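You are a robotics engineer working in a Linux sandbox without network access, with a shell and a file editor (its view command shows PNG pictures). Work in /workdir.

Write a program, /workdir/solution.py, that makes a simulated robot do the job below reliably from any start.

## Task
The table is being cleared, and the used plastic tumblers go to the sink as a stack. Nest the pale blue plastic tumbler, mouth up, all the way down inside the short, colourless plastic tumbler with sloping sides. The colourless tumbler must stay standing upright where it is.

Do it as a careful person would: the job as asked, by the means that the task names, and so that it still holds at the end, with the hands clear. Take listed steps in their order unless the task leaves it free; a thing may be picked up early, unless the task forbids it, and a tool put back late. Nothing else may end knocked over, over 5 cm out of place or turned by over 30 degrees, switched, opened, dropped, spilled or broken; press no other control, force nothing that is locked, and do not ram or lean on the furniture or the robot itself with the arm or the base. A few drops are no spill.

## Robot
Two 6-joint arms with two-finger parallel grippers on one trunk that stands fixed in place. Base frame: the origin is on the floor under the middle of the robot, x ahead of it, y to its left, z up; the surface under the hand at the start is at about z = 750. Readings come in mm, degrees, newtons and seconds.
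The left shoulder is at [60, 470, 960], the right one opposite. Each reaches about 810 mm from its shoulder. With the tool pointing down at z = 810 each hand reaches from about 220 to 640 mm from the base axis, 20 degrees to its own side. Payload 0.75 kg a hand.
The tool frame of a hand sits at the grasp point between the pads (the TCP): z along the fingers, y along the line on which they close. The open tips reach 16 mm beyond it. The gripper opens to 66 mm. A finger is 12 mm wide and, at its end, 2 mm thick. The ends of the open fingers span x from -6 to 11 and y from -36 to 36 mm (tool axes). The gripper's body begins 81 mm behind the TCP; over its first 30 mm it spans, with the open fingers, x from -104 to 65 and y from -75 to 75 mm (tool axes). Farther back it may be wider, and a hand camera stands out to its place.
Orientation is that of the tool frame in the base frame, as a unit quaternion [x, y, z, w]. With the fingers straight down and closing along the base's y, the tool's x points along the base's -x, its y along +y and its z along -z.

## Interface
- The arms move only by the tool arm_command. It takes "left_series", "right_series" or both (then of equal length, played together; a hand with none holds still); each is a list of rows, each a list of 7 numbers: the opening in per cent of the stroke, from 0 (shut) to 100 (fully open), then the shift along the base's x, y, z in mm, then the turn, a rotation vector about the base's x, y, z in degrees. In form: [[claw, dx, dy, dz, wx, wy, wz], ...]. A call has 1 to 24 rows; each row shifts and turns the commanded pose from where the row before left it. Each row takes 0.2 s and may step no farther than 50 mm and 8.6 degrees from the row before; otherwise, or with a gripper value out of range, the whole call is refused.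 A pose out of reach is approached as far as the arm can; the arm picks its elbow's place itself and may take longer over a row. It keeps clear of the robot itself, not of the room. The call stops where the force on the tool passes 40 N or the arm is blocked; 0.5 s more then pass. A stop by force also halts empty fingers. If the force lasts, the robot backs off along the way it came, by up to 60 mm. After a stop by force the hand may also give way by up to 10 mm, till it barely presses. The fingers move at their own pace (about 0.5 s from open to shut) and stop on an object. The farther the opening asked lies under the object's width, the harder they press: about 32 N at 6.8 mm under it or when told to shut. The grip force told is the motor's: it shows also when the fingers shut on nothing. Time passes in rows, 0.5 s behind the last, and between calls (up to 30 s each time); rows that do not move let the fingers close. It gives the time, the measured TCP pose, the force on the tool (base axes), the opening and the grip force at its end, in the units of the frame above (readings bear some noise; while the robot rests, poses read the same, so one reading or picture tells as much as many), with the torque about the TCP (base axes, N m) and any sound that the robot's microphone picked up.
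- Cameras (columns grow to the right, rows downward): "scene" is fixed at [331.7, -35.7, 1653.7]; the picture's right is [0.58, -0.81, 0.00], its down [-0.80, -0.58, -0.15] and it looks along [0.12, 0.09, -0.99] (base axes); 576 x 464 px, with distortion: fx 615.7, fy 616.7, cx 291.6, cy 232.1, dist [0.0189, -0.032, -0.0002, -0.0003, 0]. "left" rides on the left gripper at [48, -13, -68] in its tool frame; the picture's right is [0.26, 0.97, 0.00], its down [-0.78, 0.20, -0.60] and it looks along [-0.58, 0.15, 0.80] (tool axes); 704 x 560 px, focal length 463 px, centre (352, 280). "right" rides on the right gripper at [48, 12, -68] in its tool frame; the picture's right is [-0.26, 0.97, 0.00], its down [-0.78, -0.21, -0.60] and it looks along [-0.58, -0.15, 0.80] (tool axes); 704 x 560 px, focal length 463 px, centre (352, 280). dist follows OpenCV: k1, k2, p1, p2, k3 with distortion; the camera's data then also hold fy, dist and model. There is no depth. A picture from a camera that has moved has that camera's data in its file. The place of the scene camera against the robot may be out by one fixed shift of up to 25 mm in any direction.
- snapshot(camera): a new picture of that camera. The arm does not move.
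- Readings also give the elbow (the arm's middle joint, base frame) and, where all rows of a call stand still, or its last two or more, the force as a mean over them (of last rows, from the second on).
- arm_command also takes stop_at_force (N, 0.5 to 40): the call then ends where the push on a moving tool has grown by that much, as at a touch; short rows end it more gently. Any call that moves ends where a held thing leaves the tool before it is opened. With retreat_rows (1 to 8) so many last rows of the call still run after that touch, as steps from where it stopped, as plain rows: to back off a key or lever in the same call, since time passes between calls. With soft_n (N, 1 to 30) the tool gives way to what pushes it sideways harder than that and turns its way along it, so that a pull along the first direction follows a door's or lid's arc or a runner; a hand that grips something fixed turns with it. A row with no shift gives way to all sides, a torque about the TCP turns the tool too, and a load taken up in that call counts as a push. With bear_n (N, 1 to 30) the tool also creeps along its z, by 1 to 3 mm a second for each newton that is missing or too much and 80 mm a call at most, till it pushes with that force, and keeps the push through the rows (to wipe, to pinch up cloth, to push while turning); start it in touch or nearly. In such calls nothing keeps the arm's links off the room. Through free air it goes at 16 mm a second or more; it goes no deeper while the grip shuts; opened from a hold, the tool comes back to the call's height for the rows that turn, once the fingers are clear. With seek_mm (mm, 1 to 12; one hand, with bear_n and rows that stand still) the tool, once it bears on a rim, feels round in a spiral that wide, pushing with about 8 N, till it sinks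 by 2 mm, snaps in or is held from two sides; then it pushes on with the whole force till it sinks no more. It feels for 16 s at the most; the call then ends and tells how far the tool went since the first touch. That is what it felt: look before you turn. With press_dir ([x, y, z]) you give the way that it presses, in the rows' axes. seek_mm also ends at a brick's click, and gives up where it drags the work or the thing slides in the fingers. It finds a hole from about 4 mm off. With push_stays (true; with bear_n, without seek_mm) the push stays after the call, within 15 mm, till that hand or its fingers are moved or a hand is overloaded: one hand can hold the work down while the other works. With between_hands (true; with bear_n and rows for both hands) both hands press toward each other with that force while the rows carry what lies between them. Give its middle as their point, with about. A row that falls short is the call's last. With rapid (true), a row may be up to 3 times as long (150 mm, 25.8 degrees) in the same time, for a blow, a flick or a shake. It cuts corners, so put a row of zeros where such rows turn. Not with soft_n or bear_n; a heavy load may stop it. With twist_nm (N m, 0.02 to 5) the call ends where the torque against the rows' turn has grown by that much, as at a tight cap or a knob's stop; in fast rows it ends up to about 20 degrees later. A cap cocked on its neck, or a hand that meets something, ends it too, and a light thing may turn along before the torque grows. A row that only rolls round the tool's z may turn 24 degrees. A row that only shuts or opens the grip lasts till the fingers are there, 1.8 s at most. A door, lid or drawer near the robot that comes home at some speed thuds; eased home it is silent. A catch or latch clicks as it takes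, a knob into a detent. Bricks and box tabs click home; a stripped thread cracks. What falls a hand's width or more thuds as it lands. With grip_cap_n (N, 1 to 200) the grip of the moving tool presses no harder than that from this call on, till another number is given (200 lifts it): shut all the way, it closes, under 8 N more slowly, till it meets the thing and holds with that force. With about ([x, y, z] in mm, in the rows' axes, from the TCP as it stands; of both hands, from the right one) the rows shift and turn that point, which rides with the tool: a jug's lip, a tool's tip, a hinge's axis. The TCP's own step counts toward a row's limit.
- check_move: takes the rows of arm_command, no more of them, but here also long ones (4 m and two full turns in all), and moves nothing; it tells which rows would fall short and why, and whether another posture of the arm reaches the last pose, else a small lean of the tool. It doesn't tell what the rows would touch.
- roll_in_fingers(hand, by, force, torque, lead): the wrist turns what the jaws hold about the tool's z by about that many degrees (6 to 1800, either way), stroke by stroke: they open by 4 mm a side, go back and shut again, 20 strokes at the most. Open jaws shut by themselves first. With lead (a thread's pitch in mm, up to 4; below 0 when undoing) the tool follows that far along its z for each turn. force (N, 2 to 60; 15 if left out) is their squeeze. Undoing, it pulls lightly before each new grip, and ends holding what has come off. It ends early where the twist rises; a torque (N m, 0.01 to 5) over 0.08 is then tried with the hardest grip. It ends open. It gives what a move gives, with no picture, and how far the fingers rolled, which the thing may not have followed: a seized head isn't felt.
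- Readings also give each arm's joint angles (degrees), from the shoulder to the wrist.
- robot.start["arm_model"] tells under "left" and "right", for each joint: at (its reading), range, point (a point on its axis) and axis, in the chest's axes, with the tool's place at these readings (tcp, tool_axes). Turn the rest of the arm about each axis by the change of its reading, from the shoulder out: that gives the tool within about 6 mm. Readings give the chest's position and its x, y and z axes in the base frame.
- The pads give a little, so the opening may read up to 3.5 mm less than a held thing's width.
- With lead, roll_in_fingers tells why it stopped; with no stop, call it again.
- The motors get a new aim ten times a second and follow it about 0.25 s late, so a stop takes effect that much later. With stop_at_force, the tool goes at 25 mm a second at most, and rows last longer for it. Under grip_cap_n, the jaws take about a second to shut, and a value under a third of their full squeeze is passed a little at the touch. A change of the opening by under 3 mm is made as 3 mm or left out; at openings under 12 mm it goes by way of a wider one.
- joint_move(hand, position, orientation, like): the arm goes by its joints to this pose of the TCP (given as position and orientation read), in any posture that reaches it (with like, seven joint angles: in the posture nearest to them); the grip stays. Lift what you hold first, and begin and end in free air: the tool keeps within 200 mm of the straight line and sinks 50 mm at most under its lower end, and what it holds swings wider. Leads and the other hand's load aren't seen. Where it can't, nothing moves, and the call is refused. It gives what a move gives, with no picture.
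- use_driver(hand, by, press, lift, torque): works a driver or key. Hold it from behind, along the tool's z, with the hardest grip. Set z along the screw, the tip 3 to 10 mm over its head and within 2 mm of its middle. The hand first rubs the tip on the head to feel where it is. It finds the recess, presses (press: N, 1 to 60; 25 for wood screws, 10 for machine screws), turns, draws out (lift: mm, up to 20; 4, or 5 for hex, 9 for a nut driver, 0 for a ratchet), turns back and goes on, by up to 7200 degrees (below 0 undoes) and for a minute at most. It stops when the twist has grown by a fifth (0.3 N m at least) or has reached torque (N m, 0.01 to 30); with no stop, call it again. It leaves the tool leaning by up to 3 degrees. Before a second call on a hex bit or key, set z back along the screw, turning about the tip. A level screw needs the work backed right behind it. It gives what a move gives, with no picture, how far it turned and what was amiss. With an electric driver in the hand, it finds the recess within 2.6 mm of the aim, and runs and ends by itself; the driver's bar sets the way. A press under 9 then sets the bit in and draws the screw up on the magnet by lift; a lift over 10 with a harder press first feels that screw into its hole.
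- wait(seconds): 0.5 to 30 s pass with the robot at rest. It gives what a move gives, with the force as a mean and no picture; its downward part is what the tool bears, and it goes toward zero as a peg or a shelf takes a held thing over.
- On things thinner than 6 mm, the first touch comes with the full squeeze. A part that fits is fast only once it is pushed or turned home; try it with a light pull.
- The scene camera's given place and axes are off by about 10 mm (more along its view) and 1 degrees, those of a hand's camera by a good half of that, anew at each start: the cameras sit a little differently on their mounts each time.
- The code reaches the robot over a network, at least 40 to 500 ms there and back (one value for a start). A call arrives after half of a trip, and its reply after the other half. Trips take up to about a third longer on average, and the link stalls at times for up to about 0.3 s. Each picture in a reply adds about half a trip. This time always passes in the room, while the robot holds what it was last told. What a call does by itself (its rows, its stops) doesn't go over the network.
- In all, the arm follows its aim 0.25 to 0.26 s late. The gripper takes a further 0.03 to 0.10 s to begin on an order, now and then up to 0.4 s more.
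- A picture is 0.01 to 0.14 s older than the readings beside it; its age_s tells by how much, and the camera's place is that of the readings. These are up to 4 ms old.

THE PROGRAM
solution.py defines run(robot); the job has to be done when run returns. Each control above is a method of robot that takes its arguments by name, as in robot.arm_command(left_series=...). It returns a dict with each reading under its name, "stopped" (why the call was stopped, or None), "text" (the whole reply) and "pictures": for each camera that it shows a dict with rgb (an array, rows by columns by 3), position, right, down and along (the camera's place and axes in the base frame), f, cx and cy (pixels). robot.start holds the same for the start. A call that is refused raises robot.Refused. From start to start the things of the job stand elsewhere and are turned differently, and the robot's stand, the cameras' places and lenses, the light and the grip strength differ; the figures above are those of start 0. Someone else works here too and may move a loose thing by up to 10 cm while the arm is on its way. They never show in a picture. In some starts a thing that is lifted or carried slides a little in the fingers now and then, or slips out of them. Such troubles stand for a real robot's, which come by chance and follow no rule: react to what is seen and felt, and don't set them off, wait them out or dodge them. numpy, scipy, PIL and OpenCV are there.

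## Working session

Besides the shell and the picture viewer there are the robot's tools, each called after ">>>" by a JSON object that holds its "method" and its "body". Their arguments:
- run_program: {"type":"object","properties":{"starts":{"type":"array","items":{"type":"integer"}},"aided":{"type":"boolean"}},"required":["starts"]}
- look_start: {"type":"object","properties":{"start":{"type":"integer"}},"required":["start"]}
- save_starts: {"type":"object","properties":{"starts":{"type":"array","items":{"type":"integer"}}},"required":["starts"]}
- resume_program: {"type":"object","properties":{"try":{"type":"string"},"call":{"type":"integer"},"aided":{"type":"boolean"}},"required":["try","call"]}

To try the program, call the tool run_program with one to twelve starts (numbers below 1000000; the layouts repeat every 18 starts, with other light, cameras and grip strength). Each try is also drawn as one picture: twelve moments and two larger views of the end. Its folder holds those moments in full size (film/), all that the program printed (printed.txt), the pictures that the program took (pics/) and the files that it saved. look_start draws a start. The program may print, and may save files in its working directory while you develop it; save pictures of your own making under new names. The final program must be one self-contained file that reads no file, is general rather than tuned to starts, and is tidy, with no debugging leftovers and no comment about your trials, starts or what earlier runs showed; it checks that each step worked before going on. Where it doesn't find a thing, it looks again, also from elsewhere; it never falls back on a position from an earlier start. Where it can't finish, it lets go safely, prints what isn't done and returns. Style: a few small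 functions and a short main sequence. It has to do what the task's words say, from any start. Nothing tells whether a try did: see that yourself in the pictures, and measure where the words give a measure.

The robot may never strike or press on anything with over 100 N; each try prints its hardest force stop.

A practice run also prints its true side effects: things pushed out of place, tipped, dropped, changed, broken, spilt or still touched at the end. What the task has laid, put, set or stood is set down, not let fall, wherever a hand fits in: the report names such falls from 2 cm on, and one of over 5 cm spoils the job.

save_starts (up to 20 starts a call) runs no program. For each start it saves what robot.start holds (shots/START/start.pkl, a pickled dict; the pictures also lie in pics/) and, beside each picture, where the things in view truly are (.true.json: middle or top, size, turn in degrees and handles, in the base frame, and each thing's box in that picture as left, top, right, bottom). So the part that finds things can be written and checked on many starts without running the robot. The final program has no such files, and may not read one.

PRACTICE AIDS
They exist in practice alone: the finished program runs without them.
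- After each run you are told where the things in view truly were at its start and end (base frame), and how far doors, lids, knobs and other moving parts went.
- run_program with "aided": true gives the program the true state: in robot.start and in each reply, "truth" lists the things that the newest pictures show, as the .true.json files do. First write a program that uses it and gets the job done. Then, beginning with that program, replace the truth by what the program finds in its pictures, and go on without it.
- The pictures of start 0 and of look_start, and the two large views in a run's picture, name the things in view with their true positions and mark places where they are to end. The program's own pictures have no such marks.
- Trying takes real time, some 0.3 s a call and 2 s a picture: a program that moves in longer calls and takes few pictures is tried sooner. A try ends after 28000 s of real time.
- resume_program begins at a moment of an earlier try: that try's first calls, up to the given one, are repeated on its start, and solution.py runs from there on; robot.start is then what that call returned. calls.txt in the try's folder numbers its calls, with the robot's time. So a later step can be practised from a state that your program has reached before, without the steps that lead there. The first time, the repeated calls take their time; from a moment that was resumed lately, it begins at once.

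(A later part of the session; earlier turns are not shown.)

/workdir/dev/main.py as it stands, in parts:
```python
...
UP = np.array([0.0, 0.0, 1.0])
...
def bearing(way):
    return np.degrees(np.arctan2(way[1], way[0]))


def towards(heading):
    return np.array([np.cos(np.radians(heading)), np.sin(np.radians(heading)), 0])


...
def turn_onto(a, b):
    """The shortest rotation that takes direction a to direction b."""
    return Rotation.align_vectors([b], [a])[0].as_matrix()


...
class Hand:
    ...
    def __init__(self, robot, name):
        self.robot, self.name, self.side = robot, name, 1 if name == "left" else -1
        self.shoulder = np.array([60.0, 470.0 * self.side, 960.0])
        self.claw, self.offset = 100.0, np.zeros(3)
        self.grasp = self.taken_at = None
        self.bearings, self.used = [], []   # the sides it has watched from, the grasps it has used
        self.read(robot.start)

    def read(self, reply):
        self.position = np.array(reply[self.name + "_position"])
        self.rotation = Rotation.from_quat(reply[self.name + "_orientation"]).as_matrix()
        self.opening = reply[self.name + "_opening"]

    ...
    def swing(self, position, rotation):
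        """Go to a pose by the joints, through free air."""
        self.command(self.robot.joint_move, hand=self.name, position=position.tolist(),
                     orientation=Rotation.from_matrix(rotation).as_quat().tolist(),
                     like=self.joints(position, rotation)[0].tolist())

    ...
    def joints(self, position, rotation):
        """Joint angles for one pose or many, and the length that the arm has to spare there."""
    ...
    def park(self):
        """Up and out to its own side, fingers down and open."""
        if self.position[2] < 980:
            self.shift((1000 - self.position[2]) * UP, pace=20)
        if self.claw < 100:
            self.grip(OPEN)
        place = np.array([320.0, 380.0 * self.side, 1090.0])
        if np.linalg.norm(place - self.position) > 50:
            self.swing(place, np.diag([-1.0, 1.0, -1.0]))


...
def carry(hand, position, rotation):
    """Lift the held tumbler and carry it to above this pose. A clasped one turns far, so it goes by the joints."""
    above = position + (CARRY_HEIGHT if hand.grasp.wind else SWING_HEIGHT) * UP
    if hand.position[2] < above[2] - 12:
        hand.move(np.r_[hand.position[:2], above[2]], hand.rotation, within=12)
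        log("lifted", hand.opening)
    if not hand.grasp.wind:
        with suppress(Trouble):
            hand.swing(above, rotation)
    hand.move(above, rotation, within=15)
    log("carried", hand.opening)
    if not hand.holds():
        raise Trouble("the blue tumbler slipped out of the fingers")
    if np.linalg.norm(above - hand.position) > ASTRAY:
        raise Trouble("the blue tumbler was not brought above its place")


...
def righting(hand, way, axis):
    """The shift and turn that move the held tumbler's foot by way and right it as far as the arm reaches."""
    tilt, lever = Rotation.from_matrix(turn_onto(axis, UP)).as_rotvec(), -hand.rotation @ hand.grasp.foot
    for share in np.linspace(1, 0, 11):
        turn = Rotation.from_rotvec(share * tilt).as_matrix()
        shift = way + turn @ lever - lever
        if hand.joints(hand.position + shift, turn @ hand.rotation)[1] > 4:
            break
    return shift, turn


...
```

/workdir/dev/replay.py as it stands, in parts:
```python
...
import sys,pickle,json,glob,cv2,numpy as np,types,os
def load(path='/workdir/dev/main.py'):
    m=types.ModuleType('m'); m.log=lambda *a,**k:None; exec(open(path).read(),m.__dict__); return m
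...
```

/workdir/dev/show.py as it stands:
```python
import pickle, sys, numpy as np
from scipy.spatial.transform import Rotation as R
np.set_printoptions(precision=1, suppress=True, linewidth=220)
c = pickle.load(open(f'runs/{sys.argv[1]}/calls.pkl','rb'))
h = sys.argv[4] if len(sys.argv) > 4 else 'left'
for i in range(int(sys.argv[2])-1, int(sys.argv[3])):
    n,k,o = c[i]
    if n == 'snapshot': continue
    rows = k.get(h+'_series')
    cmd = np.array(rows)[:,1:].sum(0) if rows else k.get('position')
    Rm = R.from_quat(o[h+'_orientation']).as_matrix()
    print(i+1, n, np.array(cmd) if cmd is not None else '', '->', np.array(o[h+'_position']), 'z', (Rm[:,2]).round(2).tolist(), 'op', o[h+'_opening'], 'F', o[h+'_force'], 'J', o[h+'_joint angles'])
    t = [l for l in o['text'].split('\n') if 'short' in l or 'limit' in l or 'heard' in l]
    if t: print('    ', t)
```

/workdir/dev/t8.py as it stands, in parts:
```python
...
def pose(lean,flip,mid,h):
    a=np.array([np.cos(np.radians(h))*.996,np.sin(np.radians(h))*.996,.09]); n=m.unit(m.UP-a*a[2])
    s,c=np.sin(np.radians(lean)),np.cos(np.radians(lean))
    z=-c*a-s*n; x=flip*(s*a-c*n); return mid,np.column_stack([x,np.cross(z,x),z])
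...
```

```bash
cd /workdir && for s in 38 53 39 32 33; do echo == $s; grep -v " pick \| offset " runs/029_start$s/log.txt | cut -c1-190 | head -62; done
```

```text
== 38
3@None truly ([393.0, 159.0, 803.0] 0) 
3@None plan [384.9 147.0 750.0] [549.8 -3.3 750.0] 0.42 0.42 
3@None grasp left 30 -1 [549.8 -3.3 782.0] [0.00 0.00 1.00] 
15@22.1 shut 6.8 [20.9 29.4 -0.5] 
19@28.1 dropped 
19@28.1 TROUBLE dropped on purpose 
23@None fallen [419.1 121.9 800.3] [-0.94 0.33 0.09] 0.77 0.27 
23@None truly ([374.0, 152.0, 780.0] 85) 
23@None plan [419.1 121.9 775.3] [549.7 -3.3 750.0] 14.6 14.6 
23@None grasp left 60 0 [369.8 139.2 750.0] [0.00 0.00 1.00] 
35@55.2 shut 55.4 [16.4 32.8 -2.0] 
37@58.1 lifted 54.4 
37@58.1 REFUSED joint_move it found no way there; nothing moved 
40@62.1 carried 53.6 
43@64.8 set [-4.4 -4.8 179.9] 53.6 
43@64.8 TROUBLE the blue tumbler did not get down to the table 
45@67.0 carried 53.6 
47@72.3 set [0.70 0.80 0.60] 52.9 
52@None fallen [407.4 127.6 800.8] [-0.94 0.33 0.08] 0.73 0.17 
52@None truly ([362.0, 158.0, 779.0] 85) 
52@None plan [407.3 127.6 775.3] [549.8 -3.2 750.0] 13.4 13.4 
52@None grasp left 50 0 [358.0 144.8 750.0] [0.00 0.00 1.00] 
66@106.0 shut 54.7 [23.5 31.6 2.1] 
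68@108.9 lifted 55.1 
70@113.8 carried 53.6 
72@119.0 set [-0.1 -1.2 -2.8] 53.6 
77@None truly ([357.0, 157.0, 803.0] 0) 
77@None plan [349.1 144.9 750.0] [549.8 -3.2 750.0] 1.0 1.0 
77@None grasp right 30 -1 [549.8 -3.2 782.0] [0.00 0.00 1.00] 
89@144.5 shut 5.8 [4.4 16.6 4.9] 
92@147.8 lifted 5.4 
95@151.8 carried 5.4 
97@None lower [-9.4 -9.2 110.6] [-0.9 2.9 57.2] 0.91 0.86 5.4 | T mid [-11.   -6.  111.5] tilt 3 0 s [558.0, 10.0]
99@None lower [-9.8 -10.3 119.6] [-1.3 2.3 57.2] 0.87 0.90 5.4 | T mid [-12.   -7.  120.5] tilt 2 0 s [558.0, 10.0]
101@None lower [-9.9 -10.0 119.5] [-1.3 2.3 57.2] 0.86 0.90 5.4 | T mid [-12.   -8.  120.5] tilt 2 0 s [558.0, 10.0]
103@None lower [-9.8 -10.4 119.0] [-1.2 2.3 57.2] 0.86 0.92 5.4 | T mid [-12.   -8.  119.5] tilt 2 0 s [558.0, 10.0]
105@None lower [-9.9 -10.5 118.8] [-1.3 2.3 57.2] 0.88 0.93 5.4 | T mid [-12.   -8.  119.5] tilt 2 0 s [558.0, 10.0]
107@None lower [-9.9 -10.5 118.6] [-1.2 2.4 57.2] 0.89 0.92 5.4 | T mid [-12.   -8.  119.5] tilt 2 0 s [558.0, 10.0]
108@163.0 STOPPED arm_command stopped in row 2 (right hand): the force on the tool passed its limit at 40 N (the readings are from after the stop); the commanded pose is now the measured one
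109@None lower [-12.1 -12.9 102.4] [0.0 3.8 57.2] 0.91 0.88 5.4 | T mid [-13.   -9.  102.5] tilt 3 0 s [558.0, 10.0]
111@None lower [-11.4 -12.0 115.6] [-0.8 2.9 57.2] 0.90 0.88 5.4 | T mid [-13.   -9.  116.5] tilt 3 0 s [558.0, 10.0]
113@None lower [-11.3 -12.1 115.7] [-0.9 2.9 57.2] 0.89 0.90 5.4 | T mid [-13.   -9.  116.5] tilt 3 0 s [558.0, 10.0]
115@None lower [-11.3 -12.2 115.5] [-0.8 2.8 57.2] 0.89 0.89 5.4 | T mid [-13.   -9.  116.5] tilt 3 0 s [558.0, 10.0]
116@167.8 STOPPED arm_command stopped in row 2 (right hand): the force on the tool passed its limit at 40 N (the readings are from after the stop); the commanded pose is now the measured one
117@None lower [-14.5 -14.8 114.2] [-0.1 3.4 57.2] 0.90 0.92 5.4 | T mid [-15.  -11.  114.5] tilt 3 0 s [558.0, 10.0]
119@None lower [-14.6 -15.0 113.7] [-0.1 3.4 57.2] 0.92 0.94 5.4 | T mid [-16.  -11.  114.5] tilt 3 0 s [558.0, 10.0]
120@170.3 STOPPED arm_command stopped in row 2 (right hand): the force on the tool passed its limit at 40 N (the readings are from after the stop); the commanded pose is now the measured one
121@None lower [-15.1 -15.6 97.3] [0.8 4.6 57.1] 0.91 0.87 5.4 | T mid [-15.  -11.   97.5] tilt 4 0 s [558.0, 10.0]
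123@None lower [-14.8 -15.4 114.2] [-0.1 3.5 57.2] 0.90 0.93 5.4 | T mid [-16.  -12.  115.5] tilt 3 0 s [558.0, 10.0]
125@None lower [-14.5 -15.2 115.1] [-0.2 3.4 57.2] 0.87 0.92 5.4 | T mid [-16.  -11.  115.5] tilt 3 0 s [558.0, 10.0]
127@None TROUBLE the blue tumbler did not go into the mouth 
129@178.3 carried 4.7 
131@182.0 set [-0.4 2.6 13.2] 4.7 
137@None truly ([366.0, 167.0, 803.0] 0) 
137@None plan [358.0 155.8 750.0] [549.8 -3.3 750.0] -2.1 -2.1 
137@None grasp left 30 -1 [549.8 -3.3 782.0] [0.00 0.00 1.00] 
149@209.1 shut 6.5 [22.2 29.2 0.4] 
151@211.7 lifted 4.3 
152@214.1 carried 4.0 
154@None lower [46.1 -6.8 135.3] [-19.0 5.4 53.8] 0.93 0.98 4.0 | T mid [ 28.   -2.  133.5] tilt 20 0 s [558.0, 10.0]
156@None lower [2.2 5.2 116.4] [-9.7 2.3 56.4] 0.92 0.96 4.0 | T mid [ -8.    6.  117.5] tilt 10 0 s [558.0, 10.0]
158@None lower [-0.8 0.5 97.0] [-8.8 1.8 56.6] 0.94 0.89 4.0 | T mid [-9.   1.  97.5] tilt 9 0 s [558.0, 10.0]
== 53
3@None truly ([447.0, 63.0, 803.0] 0) 
3@None plan [448.4 54.2 750.0] [396.1 -222.2 750.0] 11.4 11.7 
3@None grasp left 20 -1 [340.0 -80.0 750.0] [0.00 0.00 1.00] 
13@17.8 shut 4.6 [1.7 14.0 0.1] 
16@22.8 SOUND ['heard: thud'] 
17@24.3 dropped 
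17@24.3 TROUBLE dropped on purpose 
21@None fallen [397.0 6.3 781.7] [0.93 0.36 0.08] 0.82 0.52 
21@None truly ([445.0, 34.0, 780.0] 85) 
21@None plan [397.1 6.3 775.3] [396.1 -222.5 750.0] -inf 10.9 
21@None grasp right 120 0 [340.0 67.7 775.3] [0.00 1.00 0.09] 
33@51.4 shut 56.9 [-4.8 17.0 2.8] 
35@54.1 lifted 56.9 
35@54.1 REFUSED joint_move it found no way there; nothing moved 
38@57.6 carried 56.9 
38@57.6 TROUBLE the blue tumbler was not brought above its place 
40@59.7 carried 56.9 
42@64.9 set [0.0 -0.2 -1.2] 56.9 
47@None fallen [397.5 3.1 782.6] [0.91 0.40 0.08] 0.81 0.53 
47@None truly ([445.0, 33.0, 780.0] 85) 
47@None plan [397.5 3.1 775.3] [396.2 -222.1 750.0] -inf 8.4 
47@None grasp right 120 0 [340.0 67.7 775.3] [0.00 1.00 0.09] 
59@94.5 shut 56.9 [-4.7 16.8 2.0] 
61@97.3 lifted 56.9 
61@97.3 REFUSED joint_move it found no way there; nothing moved 
64@100.8 carried 56.9 
64@100.8 TROUBLE the blue tumbler was not brought above its place 
66@102.9 carried 56.9 
68@107.9 set [1.3 -2.5 -1.4] 56.9 
73@None fallen [399.4 -1.0 782.2] [0.92 0.38 0.08] 0.83 0.50 
73@None truly ([447.0, 28.0, 780.0] 85) 
73@None plan [399.4 -1.0 775.3] [396.2 -222.0 750.0] -inf 3.1 
73@None grasp left 120 0 [294.7 -53.9 775.3] [0.86 -0.50 0.09] 
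85@137.3 shut 57.1 [3.6 17.5 0.2] 
87@139.9 lifted 57.1 
89@142.1 carried 57.1 
91@147.7 set [-1.6 4.6 -5.1] 57.1 
93@151.5 STOPPED arm_command stopped in row 7 (left hand): the force on the tool passed its limit at 40 N (the readings are from after the stop) (hand on the robot's body); the commanded pos
93@151.5 TROUBLE the left hand was stopped: stopped in row 7 (left hand): the force on the tool passed its limit at 40 N (the readings are from after the stop) (hand on the robot's body); th
96@None fallen [294.0 -28.0 771.2] [0.87 -0.50 0.00] 0.77 0.34 
99@168.6 truly ([342.0, -47.0, 779.0] 85) 
99@168.6 plan [294.2 -28.1 775.3] [396.3 -221.9 750.0] 14.4 14.4 
99@168.6 grasp right 50 0 [339.6 -54.1 750.0] [0.00 0.00 1.00] 
109@190.4 shut 54.4 [-1.3 6.7 -4.9] 
111@193.2 lifted 54.4 
113@196.4 carried 54.4 
115@201.4 set [0.7 2.3 7.1] 54.4 
120@None truly ([339.0, -53.0, 803.0] 0) 
120@None plan [339.8 -61.5 750.0] [396.3 -221.9 750.0] 14.7 14.7 
120@None grasp right 20 -1 [396.3 -221.9 782.0] [0.00 0.00 1.00] 
132@225.1 shut 4.8 [-2.8 13.9 3.6] 
134@227.5 lifted 4.6 
135@229.3 carried 4.6 
137@None lower [-1.1 5.2 134.2] [1.0 -1.3 57.3] 0.93 0.96 4.6 | T mid [ -1.    4.  134.5] tilt 2 0 s [396.0, -213.0]
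139@None lower [1.5 -0.4 120.9] [-0.8 -0.7 57.3] 0.88 0.92 4.6 | T mid [  0.   -1.  121.5] tilt 1 0 s [396.0, -213.0]
141@None lower [1.2 -1.2 105.4] [-0.6 -0.4 57.3] 0.93 0.88 4.6 | T mid [  0.   -1.  106.5] tilt 1 0 s [396.0, -213.0]
143@None lower [0.1 -2.1 84.6] [0.1 0.4 57.3] 0.95 0.88 4.6 | T mid [-1.  -1.  85.5] tilt 0 0 s [396.0, -213.0]
145@None lower [1.4 0.6 79.7] [-0.2 0.1 57.3] 0.94 0.88 4.6 | T mid [ 0.   1.  80.5] tilt 0 0 s [396.0, -213.0]
147@None lower [0.3 -0.1 77.1] [-0.2 0.0 57.3] 0.94 0.88 4.6 | T mid [-1.   1.  78.5] tilt 0 0 s [396.0, -213.0]
149@None lower [-2.7 2.1 57.8] [0.4 -0.1 57.3] 0.85 0.88 4.6 | T mid [-2.   2.  58.5] tilt 0 1 s [395.0, -213.0]
151@None lower [0.6 -0.2 38.6] [-0.5 -0.2 57.3] 0.85 0.88 4.6 | T mid [ 1.   0.  39.5] tilt 0 0 s [395.0, -213.0]
153@None sunk [85.0 85.0 77.1 57.8 38.6 31.7] | T mid [ 0.   0.  32.5] tilt 0 0 s [396.0, -213.0]
== 39
3@None truly ([411.0, 166.0, 803.0] 0) 
3@None plan [399.3 165.1 750.0] [312.4 -47.5 750.0] 14.7 14.7 
3@None grasp left 20 -1 [312.4 -47.5 782.0] [0.00 0.00 1.00] 
15@22.4 shut 5.4 [14.9 3.9 0.2] 
19@29.1 dropped 
19@29.1 TROUBLE dropped on purpose 
23@None fallen [392.9 119.0 805.1] [-0.84 -0.54 0.10] 0.99 0.57 
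23@None truly ([359.0, 92.0, 780.0] 85) 
23@None plan [392.9 119.0 775.3] [312.4 -47.6 750.0] 11.4 12.0 
23@None grasp left 75 0 [303.7 64.5 775.3] [0.86 0.50 0.09] 
35@60.7 shut 55.4 [16.7 8.4 -0.8] 
37@63.6 lifted 55.4 
39@67.6 carried 55.4 
41@73.4 set [-1.5 3.1 -4.1] 55.4 
46@None fallen [306.5 70.5 809.3] [0.85 0.52 0.06] 0.79 0.58 
49@94.0 truly ([363.0, 100.0, 779.0] 85) 
49@94.0 plan [306.6 70.5 775.3] [312.4 -47.5 750.0] 14.8 14.8 
49@94.0 grasp left 50 0 [351.3 97.7 750.0] [0.00 0.00 1.00] 
63@120.2 shut 54.5 [6.7 13.3 -3.2] 
65@123.3 lifted 54.4 
67@127.2 carried 54.5 
69@132.9 set [1.3 0.8 6.6] 54.5 
74@None truly ([346.0, 119.0, 803.0] 0) 
74@None plan [335.3 116.9 750.0] [312.5 -47.5 750.0] 12.9 12.9 
74@None grasp left 30 -1 [312.5 -47.5 782.0] [0.00 0.00 1.00] 
86@160.7 shut 6.1 [19.3 5.4 1.7] 
88@163.4 lifted 5.6 
89@165.3 carried 5.6 
91@None lower [14.3 -2.1 136.0] [-1.2 4.3 57.1] 0.89 0.99 5.6 | T mid [ 13.    0.  137.5] tilt 4 0 s [320.0, -45.0]
93@None lower [-2.3 -0.9 125.7] [0.4 0.2 57.3] 0.89 0.98 5.6 | T mid [ -2.   -1.  126.5] tilt 0 0 s [320.0, -45.0]
95@None lower [-1.4 -2.9 110.4] [0.2 0.6 57.3] 0.91 0.94 5.6 | T mid [ -2.   -3.  111.5] tilt 1 0 s [320.0, -45.0]
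97@None lower [0.9 -0.1 90.3] [-0.2 -0.1 57.3] 0.90 0.88 5.6 | T mid [ 1.  -1.  91.5] tilt 0 0 s [320.0, -45.0]
99@None lower [1.3 -0.2 74.3] [-0.2 -0.2 57.3] 0.82 0.88 5.6 | T mid [ 1.  -1.  75.5] tilt 0 0 s [320.0, -45.0]
101@None lower [0.6 0.2 54.1] [-0.1 -0.3 57.3] 0.87 0.88 5.6 | T mid [ 0.  -1.  55.5] tilt 0 0 s [320.0, -45.0]
103@None sunk [85.0 85.0 74.3 54.1 31.6] | T mid [ 0.   0.  33.5] tilt 0 0 s [320.0, -46.0]
106@None end [-0.2 1.2 31.4] 0.04 0.90 0.88 | T mid [ 0.   0.  32.5] tilt 0 0 s [320.0, -46.0]
== 32
3@None truly ([300.0, 204.0, 803.0] 0) 
3@None plan [279.7 202.5 750.0] [248.6 -142.4 750.0] 12.9 12.9 
3@None grasp left 30 -1 [248.6 -142.4 782.0] [0.00 0.00 1.00] 
15@23.1 shut 6.4 [19.5 2.6 3.4] 
18@29.1 SOUND ['heard: thud'] 
19@30.9 dropped 
19@30.9 TROUBLE dropped on purpose 
23@None fallen [258.3 196.7 776.8] [0.92 -0.40 0.07] 0.88 0.51 
23@None truly ([326.0, 177.0, 780.0] 85) 
23@None plan [258.4 196.7 775.3] [248.6 -142.5 750.0] 14.3 14.3 
23@None grasp left 50 0 [306.4 175.9 750.0] [0.00 0.00 1.00] 
35@62.4 shut 55.6 [20.0 0.7 1.4] 
37@65.7 lifted 55.0 
39@69.6 carried 55.1 
41@75.1 set [-0.5 1.1 -5.4] 55.1 
46@None truly ([327.0, 176.0, 803.0] 0) 
46@None plan [306.9 174.6 750.0] [248.5 -142.4 750.0] 10.4 11.7 
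46@None grasp left 20 -1 [340.0 -40.0 750.0] [0.00 0.00 1.00] 
58@105.6 shut 3.4 [20.1 1.5 3.5] 
60@108.5 lifted 3.4 
61@110.9 carried 3.1 
63@115.6 set [-0.4 0.0 -1.2] 2.8 
69@None truly ([370.0, -47.0, 803.0] 0) 
69@None plan [351.3 -48.0 750.0] [248.6 -142.4 750.0] 14.7 14.7 
69@None grasp right 20 -1 [248.6 -142.4 782.0] [0.00 0.00 1.00] 
81@148.0 shut 4.4 [16.3 5.4 4.2] 
83@150.9 lifted 3.6 
85@153.8 carried 3.6 
87@None lower [5.3 4.3 127.3] [-4.1 -2.9 57.1] 0.92 0.96 3.6 | T mid [  1.    2.  128.5] tilt 5 0 s [267.0, -141.0]
89@None lower [-3.4 -0.6 106.5] [-0.1 0.1 57.3] 0.90 0.91 3.6 | T mid [ -4.    0.  107.5] tilt 0 0 s [267.0, -141.0]
91@None lower [2.2 2.2 90.0] [-0.4 -0.4 57.3] 0.87 0.90 3.6 | T mid [ 2.   3.  91.5] tilt 1 0 s [267.0, -141.0]
93@None lower [-1.5 -1.4 82.6] [0.3 -0.1 57.3] 0.90 0.90 3.6 | T mid [-1.   0.  83.5] tilt 0 0 s [267.0, -141.0]
95@None lower [-0.2 -1.8 77.3] [0.2 0.4 57.3] 0.90 0.90 3.6 | T mid [ 0.   0.  78.5] tilt 0 0 s [267.0, -141.0]
97@None lower [2.1 2.1 59.1] [-0.4 -0.4 57.3] 0.85 0.90 3.6 | T mid [ 2.   3.  60.5] tilt 1 0 s [267.0, -141.0]
99@None lower [0.7 -0.5 39.7] [-0.2 0.2 57.3] 0.82 0.90 3.6 | T mid [ 0.   1.  41.5] tilt 0 0 s [267.0, -141.0]
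101@None sunk [85.0 85.0 77.3 59.1 39.7 31.4] | T mid [ 0.   0.  32.5] tilt 0 0 s [268.0, -139.0]
104@None end [0.1 -1.4 31.3] 0.15 0.84 0.85 | T mid [ 0.   0.  32.5] tilt 0 0 s [268.0, -139.0]
== 33
3@None truly ([439.0, 159.0, 803.0] 0) 
3@None plan [445.9 172.3 750.0] [469.4 -52.2 750.0] 7.1 11.7 
3@None grasp left 20 -1 [340.0 -80.0 750.0] [0.00 0.00 1.00] 
13@20.6 shut 5.4 [-4.8 -7.0 1.4] 
17@27.5 dropped 
17@27.5 TROUBLE dropped on purpose 
21@None fallen [497.5 97.4 791.4] [0.76 -0.64 0.10] 0.77 0.35 
21@None truly ([532.0, 50.0, 780.0] 85) 
21@None plan [497.4 97.4 775.3] [469.3 -52.2 750.0] -inf -inf 
21@None TROUBLE the tumblers are out of reach 
22@None fallen [497.3 97.7 793.1] [0.76 -0.64 0.10] 0.71 0.35 
22@None truly ([532.0, 50.0, 780.0] 85) 
22@None plan [497.2 97.7 775.3] [469.3 -52.3 750.0] -inf -inf 
22@None TROUBLE the tumblers are out of reach 
23@None fallen [497.4 97.5 791.9] [0.76 -0.64 0.10] 0.72 0.35 
23@None truly ([532.0, 50.0, 780.0] 85) 
23@None plan [497.4 97.5 775.3] [469.4 -52.1 750.0] -inf -inf 
23@None TROUBLE the tumblers are out of reach 
24@None fallen [497.4 97.5 792.0] [0.76 -0.64 0.10] 0.72 0.35 
24@None truly ([532.0, 50.0, 780.0] 85) 
24@None plan [497.3 97.5 775.3] [469.3 -52.0 750.0] -inf -inf 
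24@None TROUBLE the tumblers are out of reach 
25@None fallen [497.5 97.2 790.9] [0.76 -0.64 0.10] 0.75 0.35 
25@None truly ([532.0, 50.0, 780.0] 85) 
25@None plan [497.5 97.2 775.3] [469.3 -52.2 750.0] -inf -inf 
25@None TROUBLE the tumblers are out of reach 
26@None fallen [497.6 96.9 789.9] [0.76 -0.64 0.10] 0.78 0.34 
26@None truly ([532.0, 50.0, 780.0] 85) 
26@None plan [497.5 97.0 775.3] [469.4 -52.4 750.0] -inf -inf 
26@None TROUBLE the tumblers are out of reach 
27@None fallen [497.4 97.4 791.6] [0.76 -0.64 0.10] 0.74 0.35 
27@None truly ([532.0, 50.0, 780.0] 85) 
27@None plan [497.4 97.5 775.3] [469.4 -52.1 750.0] -inf -inf 
27@None TROUBLE the tumblers are out of reach 
```

```bash
cd /workdir && python3 dev/show.py 029_start38 90 112 right | cut -c1-260; echo; python3 dev/show.py 029_start53 85 95 left | cut -c1-260;  echo; python3 dev/show.py 029_start53 33 38 right | cut -c1-260; echo; python3 dev/show.py 029_start38 35 41 left | cut -c1-260
```

```text
90 arm_command [  0.    0.  120.1   0.    0.    0. ] -> [376.1 138.9 956.2] z [0.3, 0.43, -0.85] op 5.4 F [-5.8, -10.9, 0.3] J [64.0, 61.1, 0.0, 14.9, -5.2, 72.7, -159.2]
     ['right hand out of reach, approached as far as the arm can: row 5 (row 5: the arm is stretched; short by 12.0 mm and 0.0 degrees)']
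91 arm_command [ 0.  -0.3 12.4  0.1  0.1 -0.1] -> [376.2 139.2 947.5] z [0.3, 0.42, -0.86] op 5.4 F [0.2, 2.7, -3.2] J [64.0, 63.3, 0.0, 11.8, -5.1, 74.2, -159.5]
     ['right hand out of reach, approached as far as the arm can: row 1 (row 1: the arm is stretched; short by 9.0 mm and 0.0 degrees)']
92 arm_command [-0.1 -0.6 21.1  0.6 -0.2 -0.1] -> [375.6 138.7 947.3] z [0.3, 0.42, -0.86] op 5.4 F [-0.4, 1.7, -6.0] J [64.0, 63.6, 0.0, 11.2, -5.1, 74.9, -159.3]
     ['right hand out of reach, approached as far as the arm can: row 1 (row 1: the arm is stretched; short by 11.0 mm and 0.0 degrees)']
93 arm_command [ 191.  -154.5   21.3   -2.    -1.   -21.2] -> [540.2   2.9 982.4] z [0.43, 0.29, -0.86] op 5.4 F [-6.9, -6.0, -1.5] J [46.5, 58.6, 0.0, 14.3, -6.7, 77.0, -159.1]
     ['right hand out of reach, approached as far as the arm can: row 8 (row 8: the arm is stretched; short by 5.0 mm and 0.0 degrees)']
94 arm_command [ 26.4 -18.7 -13.8  -1.    0.2  -2.9] -> [552.5  -6.  980.5] z [0.44, 0.28, -0.85] op 5.4 F [-7.0, -7.2, -1.0] J [45.3, 58.7, 0.0, 14.7, -7.2, 75.9, -158.9]
     ['right hand out of reach, approached as far as the arm can: row 2 (row 2: the arm is stretched; short by 18.0 mm and 2.0 degrees)']
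95 arm_command [ 14.1  -9.8 -11.9  -1.    0.9  -1.4] -> [559.1 -11.7 978.6] z [0.45, 0.27, -0.85] op 5.4 F [-5.3, -4.5, 1.5] J [44.6, 57.7, 0.0, 17.1, -7.2, 74.3, -158.7]
     ['right hand out of reach, approached as far as the arm can: row 1 (row 1: the arm is stretched; short by 11.0 mm and 1.0 degrees)']
96 joint_move [ 524.8  180.3 1002. ] -> [559.9 -12.7 964.8] z [0.44, 0.26, -0.86] op 5.4 F [10.1, 10.5, 2.5] J [44.5, 58.3, 0.0, 18.2, -7.2, 73.6, -158.8]
98 arm_command [ 9.4  9.2 13.   0.   0.   0. ] -> [559.7 -13.4 974.9] z [0.44, 0.27, -0.86] op 5.4 F [-22.6, -22.6, -6.8] J [44.5, 57.9, 0.0, 17.2, -7.2, 74.4, -158.7]
     ['right hand out of reach, approached as far as the arm can: row 1 (row 1: the arm is stretched; short by 8.0 mm and 0.0 degrees)']
100 arm_command [ 9.8 10.3  5.4  0.   0.   0. ] -> [559.5 -13.4 974. ] z [0.44, 0.26, -0.86] op 5.4 F [-22.8, -22.1, -6.8] J [44.5, 58.0, 0.0, 17.2, -7.2, 74.5, -158.7]
     ['right hand out of reach, approached as far as the arm can: row 1 (row 1: the arm is stretched; short by 8.0 mm and 0.0 degrees)']
102 arm_command [ 9.9 10.   5.5  0.   0.   0. ] -> [559.5 -13.5 973.7] z [0.44, 0.26, -0.86] op 5.4 F [-22.4, -22.3, -6.7] J [44.5, 58.0, 0.0, 17.2, -7.2, 74.5, -158.7]
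     ['right hand out of reach, approached as far as the arm can: row 1 (row 1: the arm is stretched; short by 8.0 mm and 0.0 degrees)']
104 arm_command [ 9.8 10.4  6.   0.   0.   0. ] -> [560.1 -13.5 973.3] z [0.44, 0.26, -0.86] op 5.4 F [-22.9, -22.2, -6.6] J [44.5, 58.0, 0.0, 17.2, -7.2, 74.5, -158.7]
     ['right hand out of reach, approached as far as the arm can: row 1 (row 1: the arm is stretched; short by 7.0 mm and 0.0 degrees)']
106 arm_command [ 9.9 10.5  6.2  0.   0.   0. ] -> [560.1 -13.6 973. ] z [0.44, 0.26, -0.86] op 5.4 F [-23.0, -21.7, -7.0] J [44.5, 58.1, 0.0, 17.2, -7.2, 74.5, -158.7]
     ['right hand out of reach, approached as far as the arm can: row 1 (row 1: the arm is stretched; short by 8.0 mm and 0.0 degrees)']
108 arm_command [ 9.9 10.5  6.4  0.   0.   0. ] -> [558.9 -14.3 960.1] z [0.43, 0.25, -0.87] op 5.4 F [9.8, 10.6, 0.6] J [44.4, 58.9, 0.0, 17.6, -7.2, 74.7, -158.8]
     ['right hand out of reach, approached as far as the arm can: row 1 (row 1: the arm is stretched; short by 8.0 mm and 0.0 degrees)', 'stopped in row 2 (right hand): the force on the tool passed its limit at 40 N (the readings are from after the stop); the 
110 arm_command [12.1 12.9 22.6  0.   0.   0. ] -> [558.9 -14.5 969.6] z [0.44, 0.26, -0.86] op 5.4 F [-10.3, -10.4, -3.2] J [44.4, 58.2, 0.0, 17.4, -7.2, 74.9, -158.7]
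     ['right hand out of reach, approached as far as the arm can: row 1 (row 1: the arm is stretched; short by 9.0 mm and 0.0 degrees)']
112 arm_command [11.4 12.   9.4  0.   0.   0. ] -> [558.9 -14.5 970.2] z [0.44, 0.26, -0.86] op 5.4 F [-10.2, -9.8, -3.8] J [44.4, 58.2, 0.0, 17.2, -7.2, 74.9, -158.7]
     ['right hand out of reach, approached as far as the arm can: row 1 (row 1: the arm is stretched; short by 9.0 mm and 0.0 degrees)']

85 arm_command [0. 0. 0. 0. 0. 0.] -> [447.9  37.4 780.1] z [0.51, 0.23, -0.82] op 57.1 F [-8.0, 14.9, 4.8] J [59.3, 57.6, 0.0, 57.2, -37.9, 66.3, -80.5]
86 arm_command [  0.    0.  173.2   0.    0.    0. ] -> [448.1  36.3 928. ] z [0.5, 0.26, -0.83] op 57.1 F [-1.1, 2.3, -8.4] J [59.3, 49.1, 0.0, 44.4, -34.3, 85.5, -94.7]
87 arm_command [-0.2  1.1 25.3 -1.9 -1.1 -0.2] -> [447.9  34.8 952.3] z [0.51, 0.24, -0.83] op 57.1 F [-0.7, 1.6, -7.9] J [59.4, 47.1, 0.0, 43.5, -34.3, 86.1, -95.4]
88 joint_move [339.4 -60.1 953.3] -> [340.9 -57.8 925.1] z [0.49, -0.24, -0.84] op 57.1 F [8.9, -23.9, -1.1] J [69.0, 35.8, 0.0, 68.7, -27.3, 53.5, -128.8]
89 arm_command [-1.5 -2.3 28.2 -2.9 -1.1 -0.8] -> [338.6 -61.3 953.1] z [0.49, -0.3, -0.82] op 57.1 F [8.9, -22.1, 0.6] J [69.2, 32.6, 0.0, 69.7, -27.0, 51.8, -129.1]
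90 arm_command [   0.8    1.2 -144.8    0.5   -0.2    0.3] -> [338.6 -59.7 832.6] z [0.51, -0.32, -0.8] op 57.1 F [2.0, -5.5, 4.9] J [69.2, 41.0, 0.0, 80.1, -39.6, 34.6, -112.5]
91 arm_command [  0.8  -0.4 -53.3   1.9   0.9   0.3] -> [337.8 -55.5 778.2] z [0.5, -0.28, -0.82] op 57.1 F [-6.7, 15.8, 8.4] J [69.2, 47.2, 0.0, 79.4, -42.9, 32.6, -108.6]
92 arm_command [0. 0. 0. 0. 0. 0.] -> [338.7 -56.2 778.6] z [0.5, -0.29, -0.82] op 65.9 F [2.2, -7.5, -1.2] J [69.2, 47.2, 0.0, 79.4, -43.5, 32.3, -107.7]
93 arm_command [-45.3  25.8  73.4   0.    0.    0. ] -> [328.1 -27.7 803.4] z [0.5, -0.24, -0.83] op 65.9 F [-6.2, 14.4, 4.7] J [69.6, 40.5, 0.0, 86.5, -42.7, 34.9, -108.6]
     ["stopped in row 7 (left hand): the force on the tool passed its limit at 40 N (the readings are from after the stop) (hand on the robot's body); the commanded pose is now the measured one"]
94 arm_command [  0.    0.  196.6   0.    0.    0. ] -> [331.  -33.1 976.6] z [0.49, -0.22, -0.84] op 65.9 F [-0.4, 1.8, -8.7] J [69.5, 28.5, 0.0, 71.2, -26.8, 59.2, -131.6]
95 joint_move [ 320.  380. 1090.] -> [ 323.3  378.  1083.6] z [-0.02, 0.01, -1.0] op 65.9 F [11.5, -4.6, 5.7] J [19.3, -14.4, 0.0, 101.0, -0.1, 94.4, 18.7]

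33 arm_command [0. 0. 0. 0. 0. 0.] -> [436.2  40.4 786.2] z [0.56, 0.23, -0.79] op 56.9 F [-5.3, -12.1, 5.0] J [60.3, 52.5, 0.0, 67.6, -39.7, 35.5, -114.5]
34 arm_command [  0.    0.  169.6   0.    0.    0. ] -> [436.6  40.5 924.1] z [0.54, 0.2, -0.82] op 56.9 F [0.1, -1.1, -8.4] J [60.3, 42.6, 0.0, 57.6, -27.2, 54.8, -131.5]
35 arm_command [-0.4 -0.1 31.7  2.4 -1.4  0.5] -> [436.2  42.9 956.4] z [0.56, 0.24, -0.8] op 56.9 F [-0.2, -0.8, -8.4] J [60.3, 39.9, 0.0, 57.0, -26.5, 55.1, -132.6]
36 arm_command [-101.    89.3   -0.6   -1.9    1.1   67.2] -> [385.3  87.7 963.4] z [0.31, 0.5, -0.81] op 56.9 F [-3.7, -5.9, -6.8] J [60.1, 37.5, 0.0, 59.5, -1.7, 46.8, -174.9]
     ['right hand out of reach, approached as far as the arm can: row 6 (row 6: joint 6 at its end (1 is at the shoulder); short by 12.0 mm and 7.0 degrees)']
37 arm_command [-50.1  44.5  -7.6  -1.3  -1.   33.7] -> [383.7  88.6 963.9] z [0.31, 0.51, -0.81] op 56.9 F [-1.4, -3.5, -3.8] J [60.2, 37.5, 0.0, 59.5, -1.3, 46.8, -175.5]
     ['right hand out of reach, approached as far as the arm can: row 1 (row 1: joint 6 at its end (1 is at the shoulder); short by 11.0 mm and 6.0 degrees)']
38 arm_command [-48.5  43.6  -8.1  -1.5  -1.1  33.3] -> [381.8  90.  964.6] z [0.31, 0.51, -0.81] op 56.9 F [-2.7, -6.6, -6.2] J [60.4, 37.5, 0.0, 59.4, -1.4, 46.8, -175.5]
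     ['right hand out of reach, approached as far as the arm can: row 1 (row 1: joint 6 at its end (1 is at the shoulder); short by 10.0 mm and 6.0 degrees)']

35 arm_command [0. 0. 0. 0. 0. 0.] -> [383.6 170.1 779.2] z [0.36, -0.08, -0.93] op 55.4 F [-4.0, 4.9, 5.5] J [48.6, 27.5, 0.0, 113.6, -32.2, 24.6, -117.6]
36 arm_command [  0.    0.  190.8   0.    0.    0. ] -> [383.4 171.1 950.2] z [0.34, -0.05, -0.94] op 54.4 F [1.5, 0.3, -9.1] J [48.6, 9.2, 0.0, 102.1, -16.0, 54.3, -137.7]
37 arm_command [ 0.2 -1.  19.8 -1.6 -1.5 -0.3] -> [383.9 169.7 970.6] z [0.36, -0.08, -0.93] op 54.4 F [0.3, 1.6, -9.2] J [48.6, 7.0, 0.0, 101.3, -15.7, 55.1, -138.3]
38 arm_command [  -1.     1.    -0.6  101.8    9.  -112.1] -> [381.3 169.3 985.6] z [0.36, 0.2, -0.91] op 53.6 F [-8.6, 13.9, -4.5] J [53.8, 13.8, 0.0, 89.6, -25.1, 74.6, -175.0]
     ['left hand out of reach, approached as far as the arm can: row 8 (row 8: joint 6 at its end (1 is at the shoulder); short by 3.0 mm and 7.0 degrees)']
39 arm_command [  1.6   1.4 -15.6  71.4   4.5 -76.9] -> [381.1 168.9 985.7] z [0.37, 0.2, -0.91] op 53.6 F [-8.6, 13.4, -4.3] J [54.0, 13.9, 0.0, 89.6, -25.5, 74.7, -175.1]
     ['left hand out of reach, approached as far as the arm can: row 1 (row 1: joint 6 at its end (1 is at the shoulder); short by 1.0 mm and 6.0 degrees)']
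40 arm_command [  1.8   1.8 -15.7  71.2   4.7 -76.6] -> [379.8 168.6 985.2] z [0.37, 0.21, -0.9] op 53.6 F [-8.2, 13.7, -4.6] J [54.5, 14.1, 0.0, 89.5, -26.2, 75.1, -175.2]
     ['left hand out of reach, approached as far as the arm can: row 1 (row 1: joint 6 at its end (1 is at the shoulder); short by 1.0 mm and 6.0 degrees)']
41 arm_command [   3.1    2.1 -160.2   70.5    5.1  -75.7] -> [379.7 167.3 984.6] z [0.38, 0.22, -0.9] op 53.6 F [-3.8, 5.3, 1.5] J [54.9, 14.3, 0.0, 89.5, -27.0, 75.2, -175.2]
     ['left hand out of reach, approached as far as the arm can: row 1 (row 1: joint 6 at its end (1 is at the shoulder); short by 8.0 mm and 6.0 degrees)']
```

```bash
cd /workdir && grep -B1 "REFUSED" runs/01[89]*/log.txt runs/02*/log.txt | cut -c1-130
python3 - <<'EOF'
s = open('/workdir/dev/main.py').read()
def rep(a, b):
    global s
    assert s.count(a) == 1, (s.count(a), a)
    s = s.replace(a, b)
rep('''        self.shoulder = np.array([60.0, 470.0 * self.side, 960.0])
''', '''        self.shoulder = np.array([60.0, 470.0 * self.side, 960.0])
        self.home = np.array([320.0, 380.0 * self.side, 1090.0]), np.diag([-1.0, 1.0, -1.0])
''')
rep('''        place = np.array([320.0, 380.0 * self.side, 1090.0])
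        if np.linalg.norm(place - self.position) > 50:
            self.swing(place, np.diag([-1.0, 1.0, -1.0]))
''', '''        if np.linalg.norm(self.home[0] - self.position) > 50:
            self.swing(*self.home)
''')
rep('''    if not hand.grasp.wind:
        with suppress(Trouble):
            hand.swing(above, rotation)
''', '''    if not hand.grasp.wind:
        hand.swing(*hand.home)
        hand.swing(above, rotation)
''')
rep('''    """Lift the held tumbler and carry it to above this pose. A clasped one turns far, so it goes by the joints."""
''', '''    """Lift the held tumbler and carry it to above this pose. A clasped one turns far, so the wrist unwinds first."""
''')
rep('''    tilt, lever = Rotation.from_matrix(turn_onto(axis, UP)).as_rotvec(), -hand.rotation @ hand.grasp.foot
    for share in np.linspace(1, 0, 11):
        turn = Rotation.from_rotvec(share * tilt).as_matrix()
        shift = way + turn @ lever - lever
        if hand.joints(hand.position + shift, turn @ hand.rotation)[1] > 4:
            break
''', '''    lever, back = -hand.rotation @ hand.grasp.foot, towards(bearing(hand.shoulder - hand.position))
    for lean in np.radians(np.arange(0, 20, 0.5)):
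        turn = turn_onto(axis, np.cos(lean) * UP + np.sin(lean) * back)
        shift = way + turn @ lever - lever
        if hand.joints(hand.position + shift, turn @ hand.rotation)[1] > 5:
            break
''')
rep('''    """The shift and turn that move the held tumbler's foot by way and right it as far as the arm reaches."""
''', '''    """The shift and turn that move the held tumbler's foot by way and right it.

    Where the arm is too short for that, the tumbler leans toward the shoulder.
    """
''')
open('/workdir/dev/main.py', 'w').write(s)
EOF
python3 - <<'EOF'
import sys, pickle, numpy as np
sys.path.insert(0,'/workdir/dev')
src = open('/workdir/dev/main.py').read()
g = {'log': lambda *a, **k: None}; exec(src, g)
c = pickle.load(open('/workdir/runs/029_start38/calls.pkl','rb'))
class Rb: start = c[0][2]
h = g['Hand'](Rb, 'right')
for i in (90,92,93,95,98,100,110):
    h.read(c[i-1][2]); print(i, h.joints(h.position, h.rotation), c[i-1][2]['right_joint angles'])
EOF
```

```text
runs/018_start32/log.txt-137@212.9 lifted 54.6 
runs/018_start32/log.txt:137@212.9 REFUSED joint_move it found no way there; nothing moved 
--
runs/018_start33/log.txt-33@58.2 lifted 54.7 
runs/018_start33/log.txt:33@58.2 REFUSED joint_move it found no way there; nothing moved 
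--
runs/018_start5/log.txt-39@52.1 lifted 54.3 
runs/018_start5/log.txt:39@52.1 REFUSED joint_move it found no way there; nothing moved 
--
runs/027_start39/log.txt-37@62.4 lifted 56.2 
runs/027_start39/log.txt:37@62.4 REFUSED joint_move it found no way there; nothing moved 
--
runs/029_start38/log.txt-37@58.1 lifted 54.4 
runs/029_start38/log.txt:37@58.1 REFUSED joint_move it found no way there; nothing moved 
--
runs/029_start53/log.txt-35@54.1 lifted 56.9 
runs/029_start53/log.txt:35@54.1 REFUSED joint_move it found no way there; nothing moved 
--
runs/029_start53/log.txt-61@97.3 lifted 56.9 
runs/029_start53/log.txt:61@97.3 REFUSED joint_move it found no way there; nothing moved 
90 (array([  63.99495811,   61.59619317,    0.        ,   13.78037881,
         -5.13386754,   73.39165717, -159.3385614 ]), np.float64(0.15359359164472153)) [64.0, 61.1, 0.0, 14.9, -5.2, 72.7, -159.2]
92 (array([  64.00107832,   62.5674779 ,    0.        ,   13.28206228,
         -5.03737283,   73.76796938, -159.24201791]), np.float64(0.07738565028034827)) [64.0, 63.6, 0.0, 11.2, -5.1, 74.9, -159.3]
93 (array([  46.4592813 ,   58.05705622,    0.        ,   15.38584271,
         -6.60414991,   76.39848153, -159.13608162]), np.float64(0.4041494789261151)) [46.5, 58.6, 0.0, 14.3, -6.7, 77.0, -159.1]
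95 (array([  44.62774495,   58.29169258,    0.        ,   15.96017705,
         -7.28488597,   74.92375769, -158.69075424]), np.float64(0.5226467585874843)) [44.6, 57.7, 0.0, 17.1, -7.2, 74.3, -158.7]
98 (array([  44.47168674,   57.77507074,    0.        ,   17.56981494,
         -7.24527487,   74.2493247 , -158.70656131]), np.float64(0.9357638976821363)) [44.5, 57.9, 0.0, 17.2, -7.2, 74.4, -158.7]
100 (array([  44.50919716,   58.22781519,    0.        ,   16.78983013,
         -7.31791914,   74.76309355, -158.58361107]), np.float64(0.7206685904391179)) [44.5, 58.0, 0.0, 17.2, -7.2, 74.5, -158.7]
110 (array([  44.46226033,   58.21055298,    0.        ,   17.45839102,
         -7.26045666,   74.78439238, -158.68195431]), np.float64(0.9033206178411319)) [44.4, 58.2, 0.0, 17.4, -7.2, 74.9, -158.7]
```

```bash
cd /workdir && sh dev/build.sh; cat dev/build.sh; python3 -m py_compile solution.py && echo ok
```

```text
cd /workdir; cat dev/main.py dev/hook.py > solution.py
ok
```

>>> {"method": "resume_program", "body": {"try": "029_start38", "call": 76, "aided": true}}

```text
start 38: the program ran to its end; ended at 177 s after 41 calls; force stops 1, the hardest at 40 N; side effects: none; picture: runs/030_start38/film.png
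truly, at the start (base frame, mm): blue plastic tumbler middle [393.0, 159.0, 803.0], turned 131.0 degrees; short plastic tumbler middle [558.0, 10.0, 793.0], turned 5.0 degrees; dish rag middle [719.0, 314.0, 753.0], its own corners [[620.0, 420.0, 754.0], [702.0, 172.0, 754.0], [812.0, 209.0, 755.0], [734.0, 454.0, 753.0]], 99% lying open
truly, at the end (base frame, mm): blue plastic tumbler middle [560.0, 12.0, 835.0], turned -48.0 degrees; short plastic tumbler middle [560.0, 13.0, 793.0], turned 4.0 degrees
Done: the blue tumbler sits all the way down in the colourless one.
```

>>> {"method": "resume_program", "body": {"try": "029_start38", "call": 22, "aided": true}}

```text
start 38: the program ran to its end; ended at 132 s after 70 calls; force stops 0; side effects: none; picture: runs/031_start38/film.png
truly, at the start (base frame, mm): blue plastic tumbler middle [393.0, 159.0, 803.0], turned 131.0 degrees; short plastic tumbler middle [558.0, 10.0, 793.0], turned 5.0 degrees; dish rag middle [719.0, 314.0, 753.0], its own corners [[620.0, 420.0, 754.0], [702.0, 172.0, 754.0], [812.0, 209.0, 755.0], [734.0, 454.0, 753.0]], 99% lying open
truly, at the end (base frame, mm): blue plastic tumbler middle [558.0, 11.0, 835.0], turned -50.0 degrees; short plastic tumbler middle [559.0, 12.0, 793.0], turned 7.0 degrees
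Done: the blue tumbler sits all the way down in the colourless one.
```

>>> {"method": "resume_program", "body": {"try": "029_start53", "call": 20, "aided": true}}

```text
start 53: the program ran to its end; ended at 163 s after 88 calls; force stops 0; side effects: none; picture: runs/032_start53/film.png
truly, at the start (base frame, mm): blue plastic tumbler middle [447.0, 63.0, 803.0], turned -125.0 degrees; short plastic tumbler middle [396.0, -213.0, 793.0], turned 150.0 degrees; rice crumb middle [550.0, -248.0, 753.0], turned 50.0 degrees; rice crumb middle [557.0, -182.0, 753.0], turned 120.0 degrees; rice crumb middle [562.0, -226.0, 753.0], turned -90.0 degrees; rice crumb middle [590.0, -202.0, 753.0], turned -20.0 degrees; rice crumb middle [622.0, -214.0, 753.0], turned -170.0 degrees; dirty spoon middle [730.0, -311.0, 766.0], turned 0.0 degrees
truly, at the end (base frame, mm): blue plastic tumbler middle [397.0, -213.0, 835.0], turned -146.0 degrees; short plastic tumbler middle [397.0, -214.0, 793.0], turned 150.0 degrees; rice crumb middle [550.0, -248.0, 753.0], turned 50.0 degrees; rice crumb middle [562.0, -226.0, 753.0], turned -90.0 degrees; rice crumb middle [557.0, -182.0, 753.0], turned 120.0 degrees
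Done: the blue tumbler sits all the way down in the colourless one.
```

>>> {"method": "resume_program", "body": {"try": "027_start39", "call": 22, "aided": true}}

```text
start 39: the program ran to its end; ended at 184 s after 91 calls; force stops 0; side effects: none; picture: runs/033_start39/film.png
truly, at the start (base frame, mm): blue plastic tumbler middle [411.0, 166.0, 803.0], turned -56.0 degrees; short plastic tumbler middle [320.0, -45.0, 793.0], turned -178.0 degrees; rice crumb middle [507.0, -232.0, 753.0], turned 120.0 degrees; dish rag middle [619.0, 214.0, 753.0], its own corners [[520.0, 320.0, 754.0], [602.0, 72.0, 754.0], [712.0, 109.0, 755.0], [634.0, 354.0, 753.0]], 99% lying open
truly, at the end (base frame, mm): blue plastic tumbler middle [320.0, -47.0, 835.0], turned 146.0 degrees; short plastic tumbler middle [320.0, -47.0, 793.0], turned -179.0 degrees; rice crumb middle [500.0, -298.0, 753.0], turned 50.0 degrees; rice crumb middle [512.0, -276.0, 753.0], turned -90.0 degrees; rice crumb middle [540.0, -252.0, 753.0], turned -20.0 degrees; rice crumb middle [572.0, -264.0, 753.0], turned -170.0 degrees
Done: the blue tumbler sits all the way down in the colourless one.
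```

>>> {"method": "resume_program", "body": {"try": "027_start49", "call": 20, "aided": true}}

```text
start 49: the program ran to its end; ended at 147 s after 82 calls; force stops 0; side effects: none; picture: runs/034_start49/film.png
truly, at the start (base frame, mm): blue plastic tumbler middle [474.0, 275.0, 803.0], turned -90.0 degrees; short plastic tumbler middle [344.0, -8.0, 793.0], turned -7.0 degrees; rice crumb middle [557.0, -132.0, 753.0], turned 120.0 degrees; rice crumb middle [562.0, -176.0, 753.0], turned -90.0 degrees; rice crumb middle [550.0, -198.0, 753.0], turned 50.0 degrees; rice crumb middle [590.0, -152.0, 753.0], turned -20.0 degrees
truly, at the end (base frame, mm): blue plastic tumbler middle [345.0, -9.0, 835.0], turned -46.0 degrees; short plastic tumbler middle [345.0, -9.0, 793.0], turned -7.0 degrees; rice crumb middle [550.0, -198.0, 753.0], turned 50.0 degrees
Done: the blue tumbler sits all the way down in the colourless one.
```

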